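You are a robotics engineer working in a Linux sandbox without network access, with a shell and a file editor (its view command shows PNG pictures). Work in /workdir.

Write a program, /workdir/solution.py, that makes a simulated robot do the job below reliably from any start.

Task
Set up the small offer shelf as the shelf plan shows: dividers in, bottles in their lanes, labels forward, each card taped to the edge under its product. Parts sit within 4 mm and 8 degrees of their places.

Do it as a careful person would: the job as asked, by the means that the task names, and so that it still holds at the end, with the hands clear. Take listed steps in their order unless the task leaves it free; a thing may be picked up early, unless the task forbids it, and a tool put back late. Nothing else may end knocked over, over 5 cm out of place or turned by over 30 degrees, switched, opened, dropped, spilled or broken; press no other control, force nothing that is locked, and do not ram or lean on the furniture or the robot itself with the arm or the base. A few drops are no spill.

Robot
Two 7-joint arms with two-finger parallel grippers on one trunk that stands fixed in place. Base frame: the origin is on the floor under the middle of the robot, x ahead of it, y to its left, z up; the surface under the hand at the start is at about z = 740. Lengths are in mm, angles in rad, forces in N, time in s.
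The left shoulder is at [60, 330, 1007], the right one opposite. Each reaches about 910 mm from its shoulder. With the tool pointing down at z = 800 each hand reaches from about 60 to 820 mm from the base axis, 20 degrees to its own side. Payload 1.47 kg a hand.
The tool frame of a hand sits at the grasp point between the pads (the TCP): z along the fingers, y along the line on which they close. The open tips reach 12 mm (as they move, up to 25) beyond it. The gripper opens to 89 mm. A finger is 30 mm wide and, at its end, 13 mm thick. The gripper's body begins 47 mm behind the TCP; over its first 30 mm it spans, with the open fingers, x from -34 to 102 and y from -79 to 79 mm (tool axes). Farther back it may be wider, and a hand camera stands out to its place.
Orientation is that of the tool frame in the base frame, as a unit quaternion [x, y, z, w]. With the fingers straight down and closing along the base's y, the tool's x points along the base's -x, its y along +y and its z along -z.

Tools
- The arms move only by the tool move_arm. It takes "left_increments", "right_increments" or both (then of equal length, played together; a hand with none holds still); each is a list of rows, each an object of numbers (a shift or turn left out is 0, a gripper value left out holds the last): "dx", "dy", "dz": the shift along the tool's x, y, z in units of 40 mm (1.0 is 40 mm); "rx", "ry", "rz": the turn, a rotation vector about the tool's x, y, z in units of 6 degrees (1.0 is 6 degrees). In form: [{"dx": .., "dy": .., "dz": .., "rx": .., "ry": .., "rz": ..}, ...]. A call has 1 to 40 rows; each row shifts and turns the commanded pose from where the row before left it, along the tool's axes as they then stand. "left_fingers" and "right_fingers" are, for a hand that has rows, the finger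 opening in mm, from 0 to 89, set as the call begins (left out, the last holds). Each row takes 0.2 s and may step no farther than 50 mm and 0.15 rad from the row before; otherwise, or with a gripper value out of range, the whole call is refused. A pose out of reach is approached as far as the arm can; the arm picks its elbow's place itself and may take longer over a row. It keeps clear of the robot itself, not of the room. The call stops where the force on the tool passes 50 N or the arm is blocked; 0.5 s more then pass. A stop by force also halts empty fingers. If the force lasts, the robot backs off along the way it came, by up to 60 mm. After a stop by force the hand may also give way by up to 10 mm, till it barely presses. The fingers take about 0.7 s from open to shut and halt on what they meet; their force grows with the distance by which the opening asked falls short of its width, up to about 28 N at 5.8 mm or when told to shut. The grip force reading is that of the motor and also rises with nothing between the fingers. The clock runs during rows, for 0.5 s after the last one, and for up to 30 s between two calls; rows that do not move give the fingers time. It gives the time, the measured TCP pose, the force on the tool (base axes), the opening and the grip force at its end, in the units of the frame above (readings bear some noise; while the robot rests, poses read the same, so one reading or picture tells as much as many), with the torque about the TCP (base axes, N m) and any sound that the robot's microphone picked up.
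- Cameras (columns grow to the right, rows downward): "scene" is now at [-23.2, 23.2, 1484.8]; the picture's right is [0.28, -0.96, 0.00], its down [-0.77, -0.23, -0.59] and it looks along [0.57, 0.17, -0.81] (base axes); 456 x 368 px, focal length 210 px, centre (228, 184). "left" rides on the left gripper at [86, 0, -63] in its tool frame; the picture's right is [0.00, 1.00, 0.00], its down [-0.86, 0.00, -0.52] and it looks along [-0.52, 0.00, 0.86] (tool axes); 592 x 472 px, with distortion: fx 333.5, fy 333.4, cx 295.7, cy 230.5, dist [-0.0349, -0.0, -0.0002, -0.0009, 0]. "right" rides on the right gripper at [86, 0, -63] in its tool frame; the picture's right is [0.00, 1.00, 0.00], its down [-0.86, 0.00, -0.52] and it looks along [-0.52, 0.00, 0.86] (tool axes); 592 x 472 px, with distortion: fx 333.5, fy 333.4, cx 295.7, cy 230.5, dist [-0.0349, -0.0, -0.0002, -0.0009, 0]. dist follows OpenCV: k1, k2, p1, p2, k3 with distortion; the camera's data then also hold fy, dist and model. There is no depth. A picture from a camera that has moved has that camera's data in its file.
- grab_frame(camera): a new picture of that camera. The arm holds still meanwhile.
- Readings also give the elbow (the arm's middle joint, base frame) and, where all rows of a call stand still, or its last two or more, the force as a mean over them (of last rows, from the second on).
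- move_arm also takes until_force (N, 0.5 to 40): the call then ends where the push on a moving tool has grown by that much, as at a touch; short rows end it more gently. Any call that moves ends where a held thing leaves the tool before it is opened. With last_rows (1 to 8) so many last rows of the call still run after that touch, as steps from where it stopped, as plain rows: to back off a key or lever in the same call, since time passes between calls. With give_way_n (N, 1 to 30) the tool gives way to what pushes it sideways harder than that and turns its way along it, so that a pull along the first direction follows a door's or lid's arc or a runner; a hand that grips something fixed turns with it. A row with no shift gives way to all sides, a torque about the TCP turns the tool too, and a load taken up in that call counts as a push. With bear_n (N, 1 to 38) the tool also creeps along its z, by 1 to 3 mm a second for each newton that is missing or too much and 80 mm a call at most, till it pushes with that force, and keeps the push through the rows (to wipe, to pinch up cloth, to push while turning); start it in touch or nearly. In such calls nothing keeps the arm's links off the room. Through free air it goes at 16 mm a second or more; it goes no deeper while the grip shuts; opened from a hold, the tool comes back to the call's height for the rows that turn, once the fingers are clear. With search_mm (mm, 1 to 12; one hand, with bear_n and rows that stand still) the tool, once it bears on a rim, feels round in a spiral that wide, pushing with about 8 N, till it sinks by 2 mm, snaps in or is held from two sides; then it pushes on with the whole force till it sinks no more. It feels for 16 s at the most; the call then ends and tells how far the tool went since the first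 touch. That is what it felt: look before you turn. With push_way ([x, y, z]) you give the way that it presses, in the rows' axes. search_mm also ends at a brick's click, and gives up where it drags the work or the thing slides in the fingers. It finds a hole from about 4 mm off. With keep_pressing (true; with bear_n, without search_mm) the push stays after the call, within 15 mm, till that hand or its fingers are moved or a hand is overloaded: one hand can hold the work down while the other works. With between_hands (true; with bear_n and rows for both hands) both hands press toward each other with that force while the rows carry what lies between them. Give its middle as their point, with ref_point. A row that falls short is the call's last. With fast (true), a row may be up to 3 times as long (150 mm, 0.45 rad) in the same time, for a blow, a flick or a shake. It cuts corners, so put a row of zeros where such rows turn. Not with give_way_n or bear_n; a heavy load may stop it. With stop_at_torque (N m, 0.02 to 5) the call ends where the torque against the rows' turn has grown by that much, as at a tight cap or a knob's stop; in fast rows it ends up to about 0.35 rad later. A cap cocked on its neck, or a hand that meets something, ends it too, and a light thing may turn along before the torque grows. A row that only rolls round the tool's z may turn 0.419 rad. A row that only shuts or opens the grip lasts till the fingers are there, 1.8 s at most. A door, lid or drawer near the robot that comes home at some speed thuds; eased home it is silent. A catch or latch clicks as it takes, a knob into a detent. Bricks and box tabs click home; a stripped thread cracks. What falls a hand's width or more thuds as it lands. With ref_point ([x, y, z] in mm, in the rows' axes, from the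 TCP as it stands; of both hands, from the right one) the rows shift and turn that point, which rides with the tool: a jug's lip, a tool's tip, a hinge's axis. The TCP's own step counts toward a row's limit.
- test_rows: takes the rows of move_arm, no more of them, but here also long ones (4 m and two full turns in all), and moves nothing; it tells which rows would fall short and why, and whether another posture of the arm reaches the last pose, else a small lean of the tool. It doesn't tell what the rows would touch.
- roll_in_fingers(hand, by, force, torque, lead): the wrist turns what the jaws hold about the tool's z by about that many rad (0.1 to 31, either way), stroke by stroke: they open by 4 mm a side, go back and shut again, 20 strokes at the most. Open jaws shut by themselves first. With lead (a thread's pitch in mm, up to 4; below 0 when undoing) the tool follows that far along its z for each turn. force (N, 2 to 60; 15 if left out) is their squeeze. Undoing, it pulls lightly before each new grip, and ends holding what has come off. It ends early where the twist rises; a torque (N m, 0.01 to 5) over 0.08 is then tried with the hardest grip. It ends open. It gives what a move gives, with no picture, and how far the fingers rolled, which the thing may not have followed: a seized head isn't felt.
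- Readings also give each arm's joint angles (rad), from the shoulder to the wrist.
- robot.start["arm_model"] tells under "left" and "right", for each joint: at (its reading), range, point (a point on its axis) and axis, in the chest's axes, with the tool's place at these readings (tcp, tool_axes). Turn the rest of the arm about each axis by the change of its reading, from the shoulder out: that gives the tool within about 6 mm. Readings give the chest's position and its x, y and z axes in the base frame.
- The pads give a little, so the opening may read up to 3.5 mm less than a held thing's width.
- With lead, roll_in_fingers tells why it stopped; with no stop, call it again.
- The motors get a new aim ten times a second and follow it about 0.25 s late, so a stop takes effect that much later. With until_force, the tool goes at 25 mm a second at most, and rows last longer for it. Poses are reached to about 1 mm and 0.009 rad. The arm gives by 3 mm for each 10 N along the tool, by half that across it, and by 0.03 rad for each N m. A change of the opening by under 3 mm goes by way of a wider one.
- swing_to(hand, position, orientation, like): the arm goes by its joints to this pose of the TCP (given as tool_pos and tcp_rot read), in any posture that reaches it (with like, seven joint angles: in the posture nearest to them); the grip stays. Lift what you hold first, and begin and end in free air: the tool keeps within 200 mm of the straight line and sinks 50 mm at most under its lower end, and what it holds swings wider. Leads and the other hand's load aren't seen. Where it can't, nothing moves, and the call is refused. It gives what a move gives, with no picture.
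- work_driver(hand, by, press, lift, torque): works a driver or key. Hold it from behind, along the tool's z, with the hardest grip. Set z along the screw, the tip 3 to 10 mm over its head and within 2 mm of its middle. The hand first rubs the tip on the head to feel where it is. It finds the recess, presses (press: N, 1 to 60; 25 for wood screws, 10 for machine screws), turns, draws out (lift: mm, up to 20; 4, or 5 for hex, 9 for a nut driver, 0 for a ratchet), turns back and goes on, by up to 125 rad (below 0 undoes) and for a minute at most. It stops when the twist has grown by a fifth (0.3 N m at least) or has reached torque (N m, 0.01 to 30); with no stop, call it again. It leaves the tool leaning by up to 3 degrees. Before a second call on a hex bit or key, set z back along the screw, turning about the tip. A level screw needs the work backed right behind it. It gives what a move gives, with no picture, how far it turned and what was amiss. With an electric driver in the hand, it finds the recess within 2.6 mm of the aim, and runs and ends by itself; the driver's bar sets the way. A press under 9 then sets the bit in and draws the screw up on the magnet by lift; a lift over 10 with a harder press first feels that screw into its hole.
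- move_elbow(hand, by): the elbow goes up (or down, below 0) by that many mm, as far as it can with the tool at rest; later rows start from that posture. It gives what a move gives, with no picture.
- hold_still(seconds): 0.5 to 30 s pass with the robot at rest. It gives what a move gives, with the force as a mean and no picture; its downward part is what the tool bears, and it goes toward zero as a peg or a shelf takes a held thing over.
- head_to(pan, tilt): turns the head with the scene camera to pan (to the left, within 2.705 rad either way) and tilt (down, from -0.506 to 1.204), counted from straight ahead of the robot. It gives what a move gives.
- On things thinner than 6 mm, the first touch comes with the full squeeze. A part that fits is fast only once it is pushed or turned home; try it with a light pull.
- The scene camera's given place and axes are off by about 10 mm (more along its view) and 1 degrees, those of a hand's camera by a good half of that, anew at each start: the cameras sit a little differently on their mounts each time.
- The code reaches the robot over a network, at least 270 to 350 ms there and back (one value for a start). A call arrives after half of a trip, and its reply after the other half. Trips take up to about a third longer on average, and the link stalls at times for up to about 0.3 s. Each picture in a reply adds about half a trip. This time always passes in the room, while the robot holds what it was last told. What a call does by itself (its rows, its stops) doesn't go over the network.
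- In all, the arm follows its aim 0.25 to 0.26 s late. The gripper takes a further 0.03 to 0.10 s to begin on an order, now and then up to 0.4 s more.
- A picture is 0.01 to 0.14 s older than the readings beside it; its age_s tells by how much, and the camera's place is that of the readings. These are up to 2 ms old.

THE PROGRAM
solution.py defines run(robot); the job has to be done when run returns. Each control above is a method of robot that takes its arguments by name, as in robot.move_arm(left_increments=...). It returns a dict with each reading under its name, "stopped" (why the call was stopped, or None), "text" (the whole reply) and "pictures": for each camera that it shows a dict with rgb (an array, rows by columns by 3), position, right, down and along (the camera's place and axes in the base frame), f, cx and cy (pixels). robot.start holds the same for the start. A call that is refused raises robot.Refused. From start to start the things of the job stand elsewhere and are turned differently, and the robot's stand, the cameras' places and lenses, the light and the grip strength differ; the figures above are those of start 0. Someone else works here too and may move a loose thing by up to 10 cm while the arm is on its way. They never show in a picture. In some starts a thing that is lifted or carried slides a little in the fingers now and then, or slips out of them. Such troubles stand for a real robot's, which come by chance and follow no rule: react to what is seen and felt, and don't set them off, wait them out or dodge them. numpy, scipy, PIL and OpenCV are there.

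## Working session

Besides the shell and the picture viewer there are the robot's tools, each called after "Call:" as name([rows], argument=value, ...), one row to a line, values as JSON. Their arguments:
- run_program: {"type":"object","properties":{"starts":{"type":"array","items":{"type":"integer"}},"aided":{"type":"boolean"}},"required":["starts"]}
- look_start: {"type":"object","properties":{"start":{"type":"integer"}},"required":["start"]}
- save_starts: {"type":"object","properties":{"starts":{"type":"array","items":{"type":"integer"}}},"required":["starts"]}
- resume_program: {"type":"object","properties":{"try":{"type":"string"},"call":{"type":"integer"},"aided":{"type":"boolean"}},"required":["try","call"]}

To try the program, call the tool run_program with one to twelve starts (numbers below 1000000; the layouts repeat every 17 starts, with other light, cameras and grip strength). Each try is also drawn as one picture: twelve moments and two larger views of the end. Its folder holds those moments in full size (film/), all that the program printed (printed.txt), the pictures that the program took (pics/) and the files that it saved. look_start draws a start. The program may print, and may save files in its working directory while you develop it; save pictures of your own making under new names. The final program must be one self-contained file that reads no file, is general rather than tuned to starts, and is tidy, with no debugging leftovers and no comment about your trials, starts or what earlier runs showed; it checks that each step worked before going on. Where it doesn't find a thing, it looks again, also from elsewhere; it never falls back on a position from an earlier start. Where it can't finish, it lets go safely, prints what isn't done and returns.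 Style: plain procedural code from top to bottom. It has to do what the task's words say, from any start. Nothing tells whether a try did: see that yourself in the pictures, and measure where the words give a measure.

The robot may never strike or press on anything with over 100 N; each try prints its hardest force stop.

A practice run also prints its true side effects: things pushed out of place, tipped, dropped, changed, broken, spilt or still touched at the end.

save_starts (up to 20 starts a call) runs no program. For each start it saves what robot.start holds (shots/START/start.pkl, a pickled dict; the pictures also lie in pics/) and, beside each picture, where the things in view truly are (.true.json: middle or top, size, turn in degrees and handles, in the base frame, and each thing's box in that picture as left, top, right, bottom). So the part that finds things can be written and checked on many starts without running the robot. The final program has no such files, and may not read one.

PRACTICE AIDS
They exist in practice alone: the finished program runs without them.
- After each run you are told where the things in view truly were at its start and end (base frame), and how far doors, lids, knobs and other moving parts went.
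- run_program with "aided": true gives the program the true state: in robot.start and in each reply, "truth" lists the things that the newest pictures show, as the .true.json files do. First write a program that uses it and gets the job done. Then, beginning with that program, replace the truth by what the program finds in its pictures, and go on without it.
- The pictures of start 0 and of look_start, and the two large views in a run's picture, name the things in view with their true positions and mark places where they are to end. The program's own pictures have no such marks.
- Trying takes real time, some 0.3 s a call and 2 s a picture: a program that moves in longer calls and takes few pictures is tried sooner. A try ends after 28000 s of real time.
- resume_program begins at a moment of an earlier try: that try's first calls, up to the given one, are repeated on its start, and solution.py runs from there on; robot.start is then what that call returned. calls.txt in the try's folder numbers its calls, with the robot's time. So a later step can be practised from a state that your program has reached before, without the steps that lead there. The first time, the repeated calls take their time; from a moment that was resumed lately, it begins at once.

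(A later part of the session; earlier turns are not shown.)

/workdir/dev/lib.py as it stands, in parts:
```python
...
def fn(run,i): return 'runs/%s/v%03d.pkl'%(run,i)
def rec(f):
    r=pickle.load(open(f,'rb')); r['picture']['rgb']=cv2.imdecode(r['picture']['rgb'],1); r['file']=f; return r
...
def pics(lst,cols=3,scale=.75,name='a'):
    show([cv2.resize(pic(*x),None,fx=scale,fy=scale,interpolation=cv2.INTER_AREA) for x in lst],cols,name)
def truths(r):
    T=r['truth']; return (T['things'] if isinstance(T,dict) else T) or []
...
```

```bash
cd /workdir; sed -n '/^102 /,/^113 /p;/^122 /,/^131 /p;/^142 /,/^151 /p;/^220 /,/^256 /p' runs/027_start46/moves.txt | grep -v "review" | cut -c1-260
```

```text
102 pic v30 right ['look_from', 'look_at_face', 'view_face']
103 swing_to t=369.0 r 0 [502.6 -25.9 962.2] w 16.6 F [-0.7, 0.2, -1.0] q [0.4, -0.0, 0.2, 2.3, -0.3, 0.4, 1.8]  
## v30 confirm divider 0.81 [134 168 170] [176 184 211] d [ 0.11 -0.12  0.34] [ 0.02 -0.44  0.02] mid [538.22  17.9  849.05]
104 move_arm t=377.3 r 28 [547.6 -19.2 929.4] w 71.2 F [-0.8, 0.4, 0.3] q [0.3, 0.5, 0.4, 1.5, -0.1, 1.3, -1.0]  
105 pic v31 right ['take', 'move_thing', 'move_thing']
## v31 confirm divider 0.90 [182 188 188] [182 212 216] d [-1.08  0.14 -0.26] [ 0.02 -6.09  0.15] mid [537.94  18.03 847.22]
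106 move_arm t=381.1 r 4 [537.4 -19.4 910.4] w 71.2 F [-1.0, 0.5, 0.3] q [0.3, 0.4, 0.4, 1.7, -0.2, 1.0, -0.9]  
107 move_arm t=387.1 r 26 [538.6 -19.6 863.9] w 71.2 F [0.6, 0.1, 0.5] q [0.3, 0.5, 0.4, 1.8, -0.2, 0.9, -0.9] stopped in row 26 (right hand): the force on the tool changed by as much as was asked; the commanded pose now lies on the row's line, as far along as
108 move_arm t=388.5 r 3 [538.8 -19.8 867.2] w 71.2 F [-0.2, 0.2, 0.1] q [0.3, 0.5, 0.4, 1.8, -0.2, 0.9, -0.9]  
109 move_arm t=390.7 r 5 [542.7 -19.8 869.4] w 55.5 F [7.9, 1.7, 0.4] q [0.3, 0.5, 0.4, 1.8, -0.2, 1.0, -0.9]  
110 move_arm t=393.1 r 8 [542.9 -23.3 904.3] w 55.5 F [15.2, 2.0, -13.7] q [0.3, 0.4, 0.4, 1.7, -0.2, 1.0, -0.9]  
111 pic v32 right ['hand_over', 'move_thing', 'move_thing']
## v32 load divider 0.71 [70] [88] d [-1.13 -3.25 -0.17] [-0.13  0.23  3.5 ] mid [542.06  11.19 883.16]
112 move_arm t=395.7 r 21 [552.4 -25.5 910.5] w 34.9 F [21.3, 5.9, -1.9] q [0.2, 0.4, 0.4, 1.7, -0.2, 1.0, -0.9] stopped in row 2 (right hand): the force on the tool passed its limit at 50 N (the readings are from after the stop); the commanded pose is now the
## TROUBLE a move was stopped: stopped in row 2 (right hand): the force on the tool passed its limit at 50 N (the readings are from after the stop); the commanded pose is now the measured one
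113 move_arm t=399.2 r 3 [567.4 -24.7 911.6] w 67.3 F [-0.5, 0.9, 0.1] q [0.3, 0.4, 0.3, 1.7, -0.2, 1.0, -0.9]  ['stops so far: 1, the hardest at 50 N']
122 move_arm t=426.1 r 17 [522.1 -35.6 960.1] w 67.3 F [0.3, -0.3, -0.8] q [0.0, 0.0, 0.5, 2.2, 0.1, 0.5, 1.1]  ['stops so far: 1, the hardest at 50 N']
123 pic v36 right ['look_from', 'look_at_face', 'view_face']
## v36 confirm divider 0.81 [139 149 169] [187 162 208] d [0.3  0.01 0.38] [-0.2   0.33  0.23] mid [545.12  12.78 848.29]
124 move_arm t=431.5 r 12 [548.2  -4.  925.5] w 71.1 F [-0.3, -0.9, -0.4] q [0.3, 0.5, 0.4, 1.4, -0.2, 1.3, 2.0]  ['stops so far: 1, the hardest at 50 N']
125 pic v37 right ['take', 'move_thing', 'move_thing']
## v37 confirm divider 0.94 [154 200 193] [162 208 204] d [-1.26  0.06 -0.15] [ 0.01 -5.15 -0.09] mid [544.97  12.81 847.09]
126 move_arm t=435.1 r 4 [541.5  -5.4 906. ] w 71.1 F [0.2, 0.4, -0.7] q [0.3, 0.5, 0.4, 1.6, -0.2, 1.1, 2.0]  ['stops so far: 1, the hardest at 50 N']
127 move_arm t=436.5 r 3 [549.1  -5.7 909.3] w 71.1 F [0.5, -0.1, -0.4] q [0.2, 0.5, 0.4, 1.6, -0.2, 1.1, 2.0]  ['stops so far: 1, the hardest at 50 N']
128 move_arm t=442.7 r 28 [541.8  -6.  863.6] w 71.1 F [0.5, -0.8, 0.6] q [0.2, 0.5, 0.4, 1.7, -0.2, 1.0, 2.0] stopped in row 27 (right hand): the force on the tool changed by as much as was asked; the commanded pose now lies on the row's line, as far along as
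129 move_arm t=444.1 r 3 [541.6  -5.8 867.4] w 71.1 F [0.1, -0.3, -0.5] q [0.2, 0.5, 0.4, 1.7, -0.2, 1.0, 2.0]  ['stops so far: 1, the hardest at 50 N']
130 move_arm t=446.8 r 5 [568.6   0.4 875.3] w 8.9 F [5.2, 2.4, 0.5] q [0.3, 0.6, 0.4, 1.6, -0.2, 1.0, 2.1] stopped in row 4 (right hand): the force on the tool passed its limit at 53 N (the readings are from after the stop); the commanded pose is now the meas
## TROUBLE the divider is not between the fingers
131 move_arm t=448.8 r 4 [567.4   1.8 874. ] w 66.9 F [0.3, 0.1, 0.3] q [0.3, 0.6, 0.4, 1.6, -0.2, 1.0, 2.0]  ['stops so far: 2, the hardest at 53 N']
142 swing_to t=487.4 r 0 [499.4 -28.9 957.8] w 66.9 F [0.2, -0.2, 0.3] q [0.4, -0.1, 0.2, 2.3, -0.3, 0.4, 1.7]  ['stops so far: 2, the hardest at 53 N']
## v41 confirm divider 0.91 [193 138 217] [203 151 235] d [-0.65 -0.01  0.  ] [-0.04 -1.67  0.06] mid [534.55  12.49 846.99]
143 move_arm t=492.0 r 10 [546.1 -24.3 927.9] w 70.8 F [0.3, -0.2, -0.4] q [0.4, 0.4, 0.2, 1.7, -0.1, 1.1, 1.9]  ['stops so far: 2, the hardest at 53 N']
144 pic v42 right ['take', 'move_thing', 'move_thing']
## v42 confirm divider 0.82 [133 202 164] [152 234 212] d [-0.66  0.84  0.09] [-0.04 -0.11 -1.01] mid [534.39  13.3  847.6 ]
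145 move_arm t=495.5 r 3 [545.7 -22.3 910.7] w 70.8 F [0.8, 0.2, -0.1] q [0.4, 0.4, 0.2, 1.7, -0.1, 1.1, 1.9]  ['stops so far: 2, the hardest at 53 N']
146 move_arm t=501.5 r 26 [545.3 -22.8 863.6] w 70.8 F [-0.7, -0.3, 0.3] q [0.4, 0.5, 0.2, 1.7, -0.1, 1.0, 1.9]  ['stops so far: 2, the hardest at 53 N']
147 move_arm t=503.9 r 5 [548.3 -22.1 867.4] w 55.2 F [4.2, 0.6, 5.3] q [0.4, 0.5, 0.2, 1.7, -0.1, 1.0, 1.9]  ['stops so far: 2, the hardest at 53 N']
148 move_arm t=506.4 r 8 [548.1 -25.5 902.3] w 55.2 F [10.8, 1.3, -8.6] q [0.4, 0.4, 0.2, 1.7, -0.1, 1.1, 1.9]  ['stops so far: 2, the hardest at 53 N']
149 pic v43 right ['hand_over', 'move_thing', 'move_thing']
## v43 load divider 0.72 [67] [83] d [0.72 2.25 0.56] [ 0.14 -0.07  3.11] mid [536.83  13.03 881.49]
150 move_arm t=509.7 r 33 [560.9 -22.8 907.7] w 27.0 F [20.6, 8.6, -5.5] q [0.4, 0.5, 0.2, 1.6, -0.1, 1.1, 1.9] stopped in row 3 (right hand): the force on the tool passed its limit at 68 N (the readings are from after the stop); the commanded pose is now the 
## TROUBLE a move was stopped: stopped in row 3 (right hand): the force on the tool passed its limit at 68 N (the readings are from after the stop); the commanded pose is now the measured one
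151 move_arm t=512.4 r 3 [568.1 -20.1 907.3] w 67.4 F [-0.2, 0.0, -0.1] q [0.4, 0.5, 0.2, 1.6, -0.1, 1.1, 2.0]  ["right hand out of reach, approached as far as the arm can: row 1 (row 1: the arm can't take that pose from this posture; short by 0.0 mm and 0.07 
220 swing_to t=706.0 r 0 [ 576.4   25.4 1064.9] w 67.1 F [-0.1, -0.6, 0.4] q [0.5, 0.4, 0.0, 1.3, 0.2, 1.3, -0.8]  ['stops so far: 5, the hardest at 68 N']
221 move_arm t=709.4 r 12 [ 556.1 -126.  1044.5] w 67.1 F [0.4, 1.2, -0.1] q [0.3, -0.1, -0.1, 2.2, 0.8, 0.8, -1.0]  ['stops so far: 5, the hardest at 68 N']
222 pic v63 right ['look_from', 'look', 'look_round']
## locate v63 divider 0.83 0.97 ([535.1, 2.6, 847.1], 90)
## MOVE divider [131.42  32.64   2.99] -> [ 78. 108.  43.]
223 move_arm t=724.6 r 15 [539.5 -42.5 964.1] w 67.1 F [0.1, -0.3, -0.1] q [0.4, 0.1, 0.1, 2.1, 0.3, 0.7, 0.7]  ['stops so far: 5, the hardest at 68 N']
224 pic v64 right ['look_from', 'look_at_face', 'view_face']
## v64 confirm divider 0.88 [147 145 201] [195 149 205] d [0.11 0.06 0.39] [-0.06 -0.14  0.12] mid [535.32   2.95 846.95]
225 move_arm t=734.0 r 30 [505.6  26.2 927.9] w 71.3 F [-0.3, 0.1, -0.9] q [0.4, 0.4, 0.4, 1.7, -0.2, 1.1, -1.7]  ['stops so far: 5, the hardest at 68 N']
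226 pic v65 right ['take', 'move_thing', 'move_thing']
## v65 confirm divider 0.96 [144 203 233] [148 206 240] d [-0.43 -0.2  -0.15] [ 0.03 -0.14  0.06] mid [535.37   2.71 847.32]
227 move_arm t=737.2 r 3 [505.1  25.9 910.3] w 70.8 F [0.0, 0.5, -0.2] q [0.4, 0.4, 0.4, 1.7, -0.2, 1.1, -1.7]  ['stops so far: 5, the hardest at 68 N']
228 move_arm t=743.3 r 26 [506.7  26.8 863.4] w 71.5 F [0.3, -0.3, 2.6] q [0.4, 0.5, 0.3, 1.8, -0.2, 0.9, -1.7]  ['stops so far: 5, the hardest at 68 N']
229 move_arm t=745.7 r 5 [506.7  26.6 867.2] w 55.5 F [-0.4, -2.1, 8.6] q [0.4, 0.5, 0.3, 1.8, -0.2, 1.0, -1.7]  ['stops so far: 5, the hardest at 68 N']
230 move_arm t=748.1 r 8 [506.2  26.3 905.7] w 55.5 F [-1.8, -1.4, -3.9] q [0.4, 0.4, 0.3, 1.7, -0.1, 1.1, -1.7]  ['stops so far: 5, the hardest at 68 N']
231 pic v66 right ['hand_over', 'move_thing', 'move_thing']
## v66 load divider 0.79 [96] [111] d [ 2.13 -1.44 -0.38] [0.15 0.42 2.28] mid [535.96   1.96 883.48]
232 move_arm t=755.4 r 25 [ 299.8    8.6 1074.8] w 55.5 F [0.3, -1.1, 0.3] q [0.6, -0.8, 0.3, 2.7, 0.6, 0.5, -2.1]  ['stops so far: 5, the hardest at 68 N']
233 move_arm t=760.6 l 21 [ 383.6   38.7 1116.6] w 28.7 F [-0.3, 0.0, 0.4] q [-0.0, -0.1, 0.3, 1.9, 0.8, 1.6, -0.3]  ['stops so far: 5, the hardest at 68 N']
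234 pic v67 right ['hand_over', 'move_thing', 'move_thing']
235 pic v68 left ['hand_over', 'move_thing', 'move_thing']
## v68 load divider 0.34 [19 83] [ 77 211] d [-19.07   2.82  -5.72] [  0.29  -0.11 -33.19] mid [ 329.39  -12.68 1068.7 ]
236 move_arm t=766.6 l 3 [ 377.3   29.1 1103.5] w 28.7 F [-0.7, -0.8, -1.0] q [0.0, -0.1, 0.3, 2.0, 0.8, 1.6, -0.3]  ['stops so far: 5, the hardest at 68 N']
237 move_arm t=768.0 l 3 [ 376.6   27.8 1099.4] w 28.7 F [0.0, -0.4, 0.5] q [0.0, -0.1, 0.3, 2.0, 0.8, 1.6, -0.3]  ['stops so far: 5, the hardest at 68 N']
238 move_arm t=770.9 l 10 [ 360.8    2.8 1073.9] w 28.7 F [0.5, -0.1, -0.2] q [0.0, -0.2, 0.4, 2.0, 0.8, 1.5, -0.3]  ['stops so far: 5, the hardest at 68 N']
239 move_arm t=772.3 l 3 [ 360.8    2.9 1070.9] w 28.7 F [-0.3, -0.1, 0.6] q [0.0, -0.1, 0.4, 2.0, 0.8, 1.5, -0.3]  ['stops so far: 5, the hardest at 68 N']
240 move_arm t=774.1 l 3 [ 360.8    2.9 1070.9] w 0.0 F [0.0, -0.3, 0.0] q [0.0, -0.1, 0.4, 2.0, 0.8, 1.5, -0.3]  ['stops so far: 5, the hardest at 68 N']
## TROUBLE the divider is not between the fingers
241 move_arm t=775.6 l 2 [ 360.8    2.9 1070.9] w 16.6 F [-0.3, 0.0, 0.2] q [0.0, -0.1, 0.4, 2.0, 0.8, 1.5, -0.3]  ['stops so far: 5, the hardest at 68 N']
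242 move_arm t=777.8 l 7 [ 383.5   40.6 1110.9] w 16.6 F [0.3, 0.2, 0.4] q [-0.0, -0.1, 0.3, 1.9, 0.8, 1.6, -0.3]  ['stops so far: 5, the hardest at 68 N']
243 move_arm t=779.2 l 3 [ 383.4   40.5 1110.9] w 16.6 F [0.6, -0.1, -0.2] q [-0.0, -0.1, 0.3, 1.9, 0.8, 1.6, -0.3]  ['stops so far: 5, the hardest at 68 N']
244 move_arm t=788.2 r 40 [300.6   7.8 916.2] w 55.5 F [-1.0, -0.6, -0.2] q [1.5, -0.4, -0.4, 2.9, 0.7, -0.3, -2.2]  ['stops so far: 5, the hardest at 68 N']
245 move_arm t=792.7 r 40 [302.    9.2 851.2] w 55.5 F [-0.1, -1.0, 1.8] q [2.1, 0.1, -1.3, 3.0, -0.4, -0.7, -1.3] stopped in row 18 (right hand): the force on the tool changed by as much as was asked; the commanded pose now lies on the row's line, as far alon
246 move_arm t=794.1 r 2 [301.    9.  850.8] w 66.9 F [0.8, 0.5, -0.6] q [2.1, 0.1, -1.3, 3.0, -0.3, -0.7, -1.3]  ['stops so far: 5, the hardest at 68 N']
247 move_arm t=797.3 r 7 [277.5 -26.5 893.1] w 66.9 F [-0.4, 0.1, 0.3] q [2.4, 0.9, -1.9, 2.9, -1.2, -1.1, -0.4]  ['stops so far: 5, the hardest at 68 N']
248 move_arm t=799.9 r 9 [ 277.3  -27.9 1013.2] w 66.9 F [0.0, -0.2, 0.5] q [2.5, 1.0, -2.3, 2.6, -1.7, -1.3, 0.1]  ['stops so far: 5, the hardest at 68 N']
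## TROUBLE the right hand finds no free way
249 move_arm t=817.8 l 7 [ 405.5   76.2 1152.1] w 16.6 F [0.2, 0.5, 0.6] q [-0.0, -0.1, 0.2, 1.8, 0.8, 1.7, -0.3]  ['stops so far: 5, the hardest at 68 N']
250 move_arm t=819.3 l 3 [ 405.5   76.1 1152. ] w 16.6 F [-0.3, -0.4, -0.1] q [-0.0, -0.1, 0.2, 1.8, 0.8, 1.7, -0.3]  ['stops so far: 5, the hardest at 68 N']
251 move_arm t=821.5 r 7 [ 254.9  -64.2 1056.5] w 66.9 F [-0.5, 0.2, 0.0] q [2.5, 1.1, -2.5, 2.6, -1.8, -1.4, 0.1]  ['stops so far: 5, the hardest at 68 N']
252 move_arm t=822.9 r 3 [ 254.9  -64.2 1056.5] w 66.9 F [-0.4, 0.0, -0.7] q [2.5, 1.1, -2.5, 2.6, -1.8, -1.4, 0.1]  ['stops so far: 5, the hardest at 68 N']
## TROUBLE the right hand finds no free way
253 move_arm t=844.4 l 8 [ 428.   112.8 1195.7] w 16.6 F [1.1, 0.0, 0.0] q [-0.1, 0.0, 0.2, 1.5, 0.7, 1.9, -0.3]  ['stops so far: 5, the hardest at 68 N']
254 move_arm t=845.9 l 3 [ 428.   112.7 1195.6] w 16.6 F [-0.1, 0.3, -0.3] q [-0.1, 0.0, 0.2, 1.5, 0.7, 1.9, -0.3]  ['stops so far: 5, the hardest at 68 N']
255 move_arm t=848.1 r 7 [ 232.7  -99.7 1098.8] w 66.9 F [-1.0, -0.2, -0.3] q [2.5, 1.1, -2.7, 2.5, -2.0, -1.5, 0.2]  ['stops so far: 5, the hardest at 68 N']
256 move_arm t=849.5 r 3 [ 232.8  -99.6 1098.7] w 66.9 F [0.1, -0.3, 0.8] q [2.5, 1.1, -2.7, 2.5, -2.0, -1.5, 0.2]  ['stops so far: 5, the hardest at 68 N']
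```

```bash
cd /workdir; export OMP_NUM_THREADS=1; python3 - <<'E'
exec(open('/workdir/dev/lib.py').read())
pics([('027_start46',i) for i in (28,30,31,32,35,37,43,65,66,67,68,69)],4,.7)
E
```

```text
(no output)
```

View /workdir/pics/a.png

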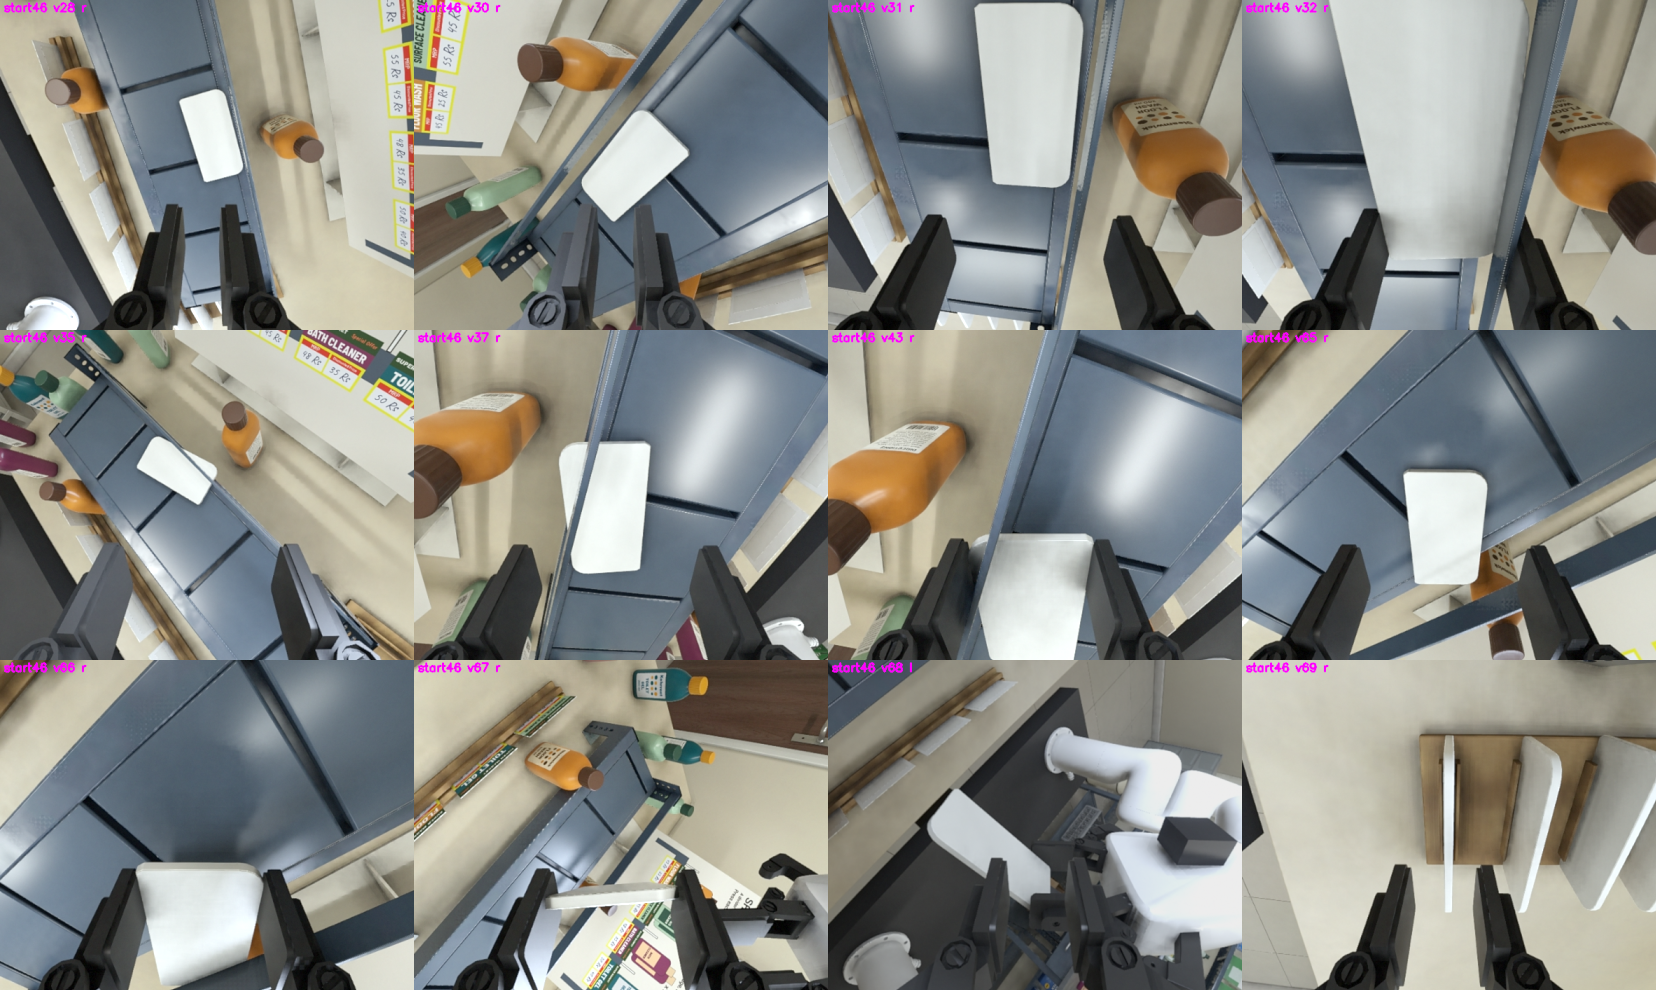

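```bash
cd /workdir; export OMP_NUM_THREADS=1; sed -n '/^130 /,/^162 /p' runs/027_start48/moves.txt | grep -v "review" | cut -c1-200; sed -n '/^116 /,/^140 /p' runs/027_start49/moves.txt | grep -v "review" | cut -c1-200;  python3 - <<'E'
exec(open('/workdir/dev/lib.py').read())
pics([('027_start48',i) for i in (19,21,43,44,46,47)]+[('027_start49',i) for i in (36,37,38,39,40,41)],4,.7)
for run,ids in (('027_start46',(66,67,68)),('027_start49',(38,39,40))):
  for i in ids:
    r=rec(fn(run,i)); print(run,i,[t for t in truths(r) if 'shelf divider' in t['name'] and t['centre'][2]>870])
E
```

```text
130 move_arm t=412.6 r 2 [ 548.6 -108.5  879.6] w 17.0 F [0.0, 0.0, 1.2] q [0.2, 0.3, 0.2, 1.9, -0.1, 0.9, 0.5]  
131 move_arm t=414.9 r 7 [ 546.6 -108.7  940.1] w 17.0 F [-0.3, -0.8, 0.1] q [0.2, 0.2, 0.2, 1.9, -0.1, 1.0, 0.5]  
132 pic v41 right ['watch', 'set_down', 'set_down']
133 pic v42 left ['watch', 'set_down', 'set_down']
## v42 confirm divider 0.86 [65 91] [ 70 101] d [-0.09 -0.06 -0.06] [0.17 0.01 0.06] mid [ 549.21 -108.97  859.7 ]
## MOVE divider [ 121.08 -384.37  -41.24] -> [  78. -108.   43.]
134 move_arm t=421.1 l 16 [ 380.8  559.3 1130.6] w 88.9 F [0.1, 0.0, 0.9] q [-0.1, -0.3, -0.4, 1.8, -0.1, 1.6, 0.1]  
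135 move_arm t=425.9 r 17 [ 591.6 -492.5  853.6] w 28.6 F [-0.1, -0.1, -0.4] q [-0.2, 0.4, -0.2, 1.9, 0.1, 0.9, 1.0]  
136 pic v43 right ['take', 'move_thing', 'move_thing']
## v43 confirm divider 0.62 [58] [84] d [-0.85  0.83 -0.01] [ 0.    0.02 -0.17] mid [ 592.09 -493.84  775.52]
137 move_arm t=428.3 r 3 [ 592.4 -493.6  835.7] w 28.6 F [0.3, -0.3, 0.8] q [-0.2, 0.4, -0.2, 1.9, 0.1, 0.8, 1.0]  
138 move_arm t=429.8 r 3 [ 592.4 -494.7  834.6] w 28.6 F [-0.3, 0.8, 0.4] q [-0.2, 0.4, -0.2, 1.8, 0.1, 0.8, 1.0]  
139 move_arm t=432.7 r 11 [ 593.2 -494.   798.9] w 29.2 F [-0.6, 0.4, 2.0] q [-0.2, 0.5, -0.2, 1.9, 0.1, 0.8, 1.0] stopped in row 10 (right hand): the force on the tool changed by as much as was asked
## TROUBLE a move was stopped: stopped in row 10 (right hand): the force on the tool changed by as much as was asked; the commanded pose now lies on the row's line, as far along as the tool got
140 move_arm t=435.2 r 8 [ 591.9 -494.7  857.9] w 28.6 F [-0.2, 0.4, -0.2] q [-0.1, 0.4, -0.2, 1.8, 0.1, 0.9, 1.0]  
141 move_arm t=437.8 r 9 [ 591.7 -493.5  977.9] w 28.6 F [-0.1, 0.1, 1.0] q [-0.1, 0.3, -0.2, 1.7, 0.1, 1.2, 1.0]  
142 move_arm t=441.0 r 11 [ 465.8 -453.4  984.9] w 28.6 F [-0.2, 0.2, -1.0] q [-0.3, -0.5, 0.1, 2.7, -1.1, 0.4, 2.2]  
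143 pic v44 right ['look_from', 'look', 'look_round']
144 move_arm t=444.9 r 12 [ 583.7 -384.9 1043.6] w 28.6 F [-0.4, 0.2, -0.7] q [-0.1, -0.0, 0.3, 2.0, -0.8, 1.0, 1.2]  
145 pic v45 right ['look_from', 'look', 'look_round']
146 move_arm t=448.2 r 9 [ 586.5 -545.6 1059.6] w 28.6 F [0.1, 0.3, -0.2] q [-0.3, 0.1, -0.1, 1.8, 0.0, 1.0, 0.4]  
147 pic v46 right ['look_from', 'look', 'look_round']
## locate v46 divider 0.64 0.07 ([598.4, -492.7, 775.3], 0)
## MOVE divider [ 128.46 -383.9   -41.41] -> [  78. -108.   43.]
## TROUBLE no way is found to move the divider
## MOVE divider [  77.04 -379.58  -95.6 ] -> [  78. -108.   43.]
148 move_arm t=461.8 r 9 [ 532.4 -494.   886.1] w 28.6 F [-0.5, 0.1, 0.4] q [-0.3, 0.0, -0.0, 2.4, 0.5, 0.3, -0.4]  
149 pic v47 right ['look_from', 'look_at_face', 'view_face']
## v47 confirm divider 0.51 [55 68 72] [112 109 155] d [ 0.14 -0.52 -0.46] [-0.31  7.74  0.25] mid [ 565.99 -484.06  768.71]
## v47 confirm divider 0.63 [101] [150] d [1.32 0.26 3.71] [-0.49  3.02  0.57] mid [ 565.18 -484.9   763.56]
## TROUBLE the divider is not where it was
150 move_arm t=466.6 r 8 [ 508.6 -492.9  939.2] w 28.6 F [-0.6, 0.7, -0.3] q [-0.3, -0.2, -0.1, 2.5, 0.3, 0.5, -0.3]  
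151 move_arm t=469.0 r 8 [ 508.4 -493.3 1040.4] w 28.6 F [0.5, 0.0, -0.3] q [-0.4, -0.3, -0.0, 2.3, 0.2, 0.8, -0.2]  
152 move_arm t=473.4 r 17 [ 442.  -443.4  984.6] w 28.6 F [-0.4, -0.5, -0.3] q [-0.8, -0.8, 0.8, 2.9, 0.1, 0.2, 1.4]  
153 pic v48 right ['look_from', 'look', 'look_round']
154 swing_to t=476.3 r 0 [ 441.8 -443.7  984.6] w 28.6 F [0.2, 0.1, 0.0] q [-0.4, -0.6, 0.2, 2.8, -0.9, 0.3, 2.1]  
155 move_arm t=479.6 r 12 [ 559.9 -375.5 1046.1] w 28.6 F [-1.0, -0.3, -0.9] q [-0.2, -0.1, 0.4, 2.1, -0.8, 1.0, 1.2]  
156 pic v49 right ['look_from', 'look', 'look_round']
157 move_arm t=482.9 r 9 [ 560.5 -538.1 1062.6] w 28.6 F [0.4, 0.7, 0.4] q [-0.4, -0.0, -0.1, 1.9, 0.0, 1.0, 0.4]  
158 pic v50 right ['look_from', 'look', 'look_round']
## locate v50 divider 0.67 0.79 ([566.0, -485.1, 767.7], 134)
## MOVE divider [  76.41 -379.91  -95.58] -> [  78. -108.   43.]
159 move_arm t=493.1 r 8 [ 534.6 -476.9  888.3] w 28.6 F [-0.2, 0.4, -0.1] q [-0.3, 0.0, 0.0, 2.4, -0.3, 0.3, 0.8]  
160 pic v51 right ['look_from', 'look_at_face', 'view_face']
## v51 confirm divider 0.70 [102  48 101] [114  82 151] d [-0.51 -0.51 -0.02] [-0.44 -0.16  0.74] mid [ 565.53 -484.41  767.99]
## TROUBLE no way is found to move the divider
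## MOVE divider [ 128.46 -383.9   -41.41] -> [  78. -108.   43.]
## TROUBLE no way is found to move the divider
## MOVE divider [  75.98 -379.48  -95.19] -> [  78. -108.   43.]
161 move_arm t=501.4 r 8 [ 521.3 -440.9  877.1] w 28.6 F [-0.7, -1.4, 0.0] q [-0.2, -0.0, 0.1, 2.5, -1.3, 0.5, 2.1]  
162 pic v52 right ['look_from', 'look_at_face', 'view_face']
116 move_arm t=364.4 r 9 [ 555.3 -193.2 1053.6] w 16.7 F [-0.1, 0.3, 0.6] q [0.3, -0.2, -0.1, 2.2, 0.2, 0.6, 0.2]  
117 pic v35 right ['look_from', 'look', 'look_round']
## locate v35 divider 0.90 0.92 ([581.5, -114.6, 846.9], 90)
## MOVE divider [ 79.13 -86.49   2.8 ] -> [78.  0. 43.]
118 move_arm t=375.2 r 11 [ 542.3 -178.   945.5] w 16.7 F [-0.1, 0.1, -0.6] q [0.8, -0.1, -0.5, 2.4, 1.5, 0.4, -1.5]  
119 pic v36 right ['look_from', 'look_at_face', 'view_face']
## v36 confirm divider 0.85 [169 143 177] [182 173 212] d [-0.08  0.01  0.21] [-0.09 -0.04 -0.06] mid [ 581.71 -114.44  846.91]
120 move_arm t=383.2 r 26 [553.1 -89.2 928. ] w 71.1 F [0.3, 0.5, -0.7] q [0.8, 0.3, -0.4, 1.8, 0.1, 1.1, -2.0]  
121 pic v37 right ['take', 'move_thing', 'move_thing']
## v37 confirm divider 0.83 [143 176 207] [173 212 240] d [-0.21 -0.16 -0.  ] [ 0.04 -0.24  0.07] mid [ 581.81 -114.54  847.01]
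122 move_arm t=386.1 r 3 [554.5 -89.  911.7] w 71.1 F [0.2, 0.9, -0.3] q [0.8, 0.3, -0.4, 1.8, 0.1, 1.0, -2.0]  
123 move_arm t=387.5 r 3 [553.3 -89.1 909. ] w 71.1 F [0.6, -0.1, 0.3] q [0.8, 0.3, -0.4, 1.8, 0.1, 1.0, -2.1]  
124 move_arm t=393.3 r 25 [552.8 -89.2 863.3] w 71.1 F [-0.4, -0.5, 0.8] q [0.8, 0.4, -0.3, 1.9, 0.2, 0.9, -2.1] stopped in row 25 (right hand): the force on the tool changed by as much as was asked; 
125 move_arm t=394.7 r 3 [553.5 -89.6 867. ] w 71.1 F [0.4, 0.4, -0.8] q [0.8, 0.4, -0.3, 1.9, 0.2, 0.9, -2.1]  
126 move_arm t=396.9 r 5 [553.6 -89.4 867.2] w 55.1 F [-0.3, -0.9, 0.6] q [0.8, 0.4, -0.3, 1.9, 0.2, 0.9, -2.1]  
127 move_arm t=399.3 r 8 [553.8 -89.5 912.3] w 55.1 F [-0.4, 0.6, 0.2] q [0.8, 0.3, -0.3, 1.8, 0.1, 1.0, -2.0]  
128 pic v38 right ['hand_over', 'move_thing', 'move_thing']
## v38 load divider 0.82 [89] [99] d [0.69 0.02 0.64] [ 0.11 -0.19  1.27] mid [ 582.32 -114.17  891.3 ]
129 move_arm t=405.2 r 19 [ 297.9    5.8 1073.5] w 55.1 F [-0.5, 0.1, -0.5] q [0.9, -0.8, 0.0, 2.7, 0.2, 0.4, -1.8]  
130 move_arm t=410.6 l 21 [ 379.    38.2 1112.8] w 28.9 F [-0.3, -0.1, 0.1] q [0.0, -0.2, 0.3, 1.9, 0.8, 1.6, -0.3]  
131 pic v39 right ['hand_over', 'move_thing', 'move_thing']
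132 pic v40 left ['hand_over', 'move_thing', 'move_thing']
## v40 load divider 0.88 [83 98] [98 98] d [0.3 0.2 0.4] [-0.19 -0.32  0.8 ] mid [ 338.39    0.04 1059.03]
133 move_arm t=413.4 l 3 [ 371.9   29.  1099.5] w 28.9 F [-0.1, 0.5, 0.8] q [0.1, -0.2, 0.3, 2.0, 0.8, 1.5, -0.3]  
134 move_arm t=414.8 l 3 [ 374.1   27.7 1101.3] w 28.9 F [0.6, -0.4, -0.6] q [0.1, -0.2, 0.3, 2.0, 0.8, 1.5, -0.3]  
135 move_arm t=417.8 l 11 [ 357.6    2.5 1069.5] w 28.9 F [0.0, 0.2, -1.1] q [0.1, -0.2, 0.3, 2.1, 0.8, 1.4, -0.3]  
136 move_arm t=419.2 l 3 [ 358.6    2.6 1071.3] w 28.9 F [0.3, -0.1, 0.1] q [0.1, -0.2, 0.3, 2.1, 0.8, 1.4, -0.3]  
137 move_arm t=420.8 l 3 [ 358.4    2.6 1071.3] w 4.7 F [2.0, 0.5, -0.2] q [0.1, -0.2, 0.3, 2.1, 0.8, 1.4, -0.3]  
138 move_arm t=422.2 r 2 [ 297.8    5.9 1073.5] w 67.2 F [-0.7, 0.6, 0.0] q [0.9, -0.8, 0.0, 2.7, 0.2, 0.4, -1.8]  
139 move_arm t=424.4 r 7 [ 278.1  -30.1 1116.5] w 67.2 F [-0.2, 0.3, -0.6] q [0.9, -0.9, 0.0, 2.7, 0.1, 0.6, -1.8]  
140 move_arm t=432.3 r 34 [ 379.4 -560.4 1128.8] w 67.2 F [0.4, -0.4, -1.0] q [-0.2, -0.3, -0.3, 1.8, -0.1, 1.6, 0.1]  
027_start46 66 [{'name': 'shelf divider', 'centre': [535.0, 3.0, 884.0], 'size': [5.0, 111.0, 55.0], 'yaw': -13.0, 'tilt': 91, 'foot_top_z': [878.0, 890.0]}]
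027_start46 67 [{'name': 'shelf divider', 'centre': [339.0, 22.0, 1042.0], 'size': [5.0, 111.0, 55.0], 'yaw': -64.0, 'tilt': 49, 'foot_top_z': [994.0, 1090.0]}]
027_start46 68 [{'name': 'shelf divider', 'centre': [339.0, 22.0, 1042.0], 'size': [5.0, 111.0, 55.0], 'yaw': -64.0, 'tilt': 49, 'foot_top_z': [994.0, 1090.0]}]
027_start49 38 [{'name': 'shelf divider', 'centre': [582.0, -116.0, 893.0], 'size': [5.0, 111.0, 55.0], 'yaw': 85.0, 'tilt': 90, 'foot_top_z': [890.0, 895.0]}]
027_start49 39 [{'name': 'shelf divider', 'centre': [339.0, -2.0, 1058.0], 'size': [5.0, 111.0, 55.0], 'yaw': 61.0, 'tilt': 45, 'foot_top_z': [1035.0, 1081.0]}]
027_start49 40 [{'name': 'shelf divider', 'centre': [339.0, -2.0, 1058.0], 'size': [5.0, 111.0, 55.0], 'yaw': 61.0, 'tilt': 45, 'foot_top_z': [1035.0, 1081.0]}]
```

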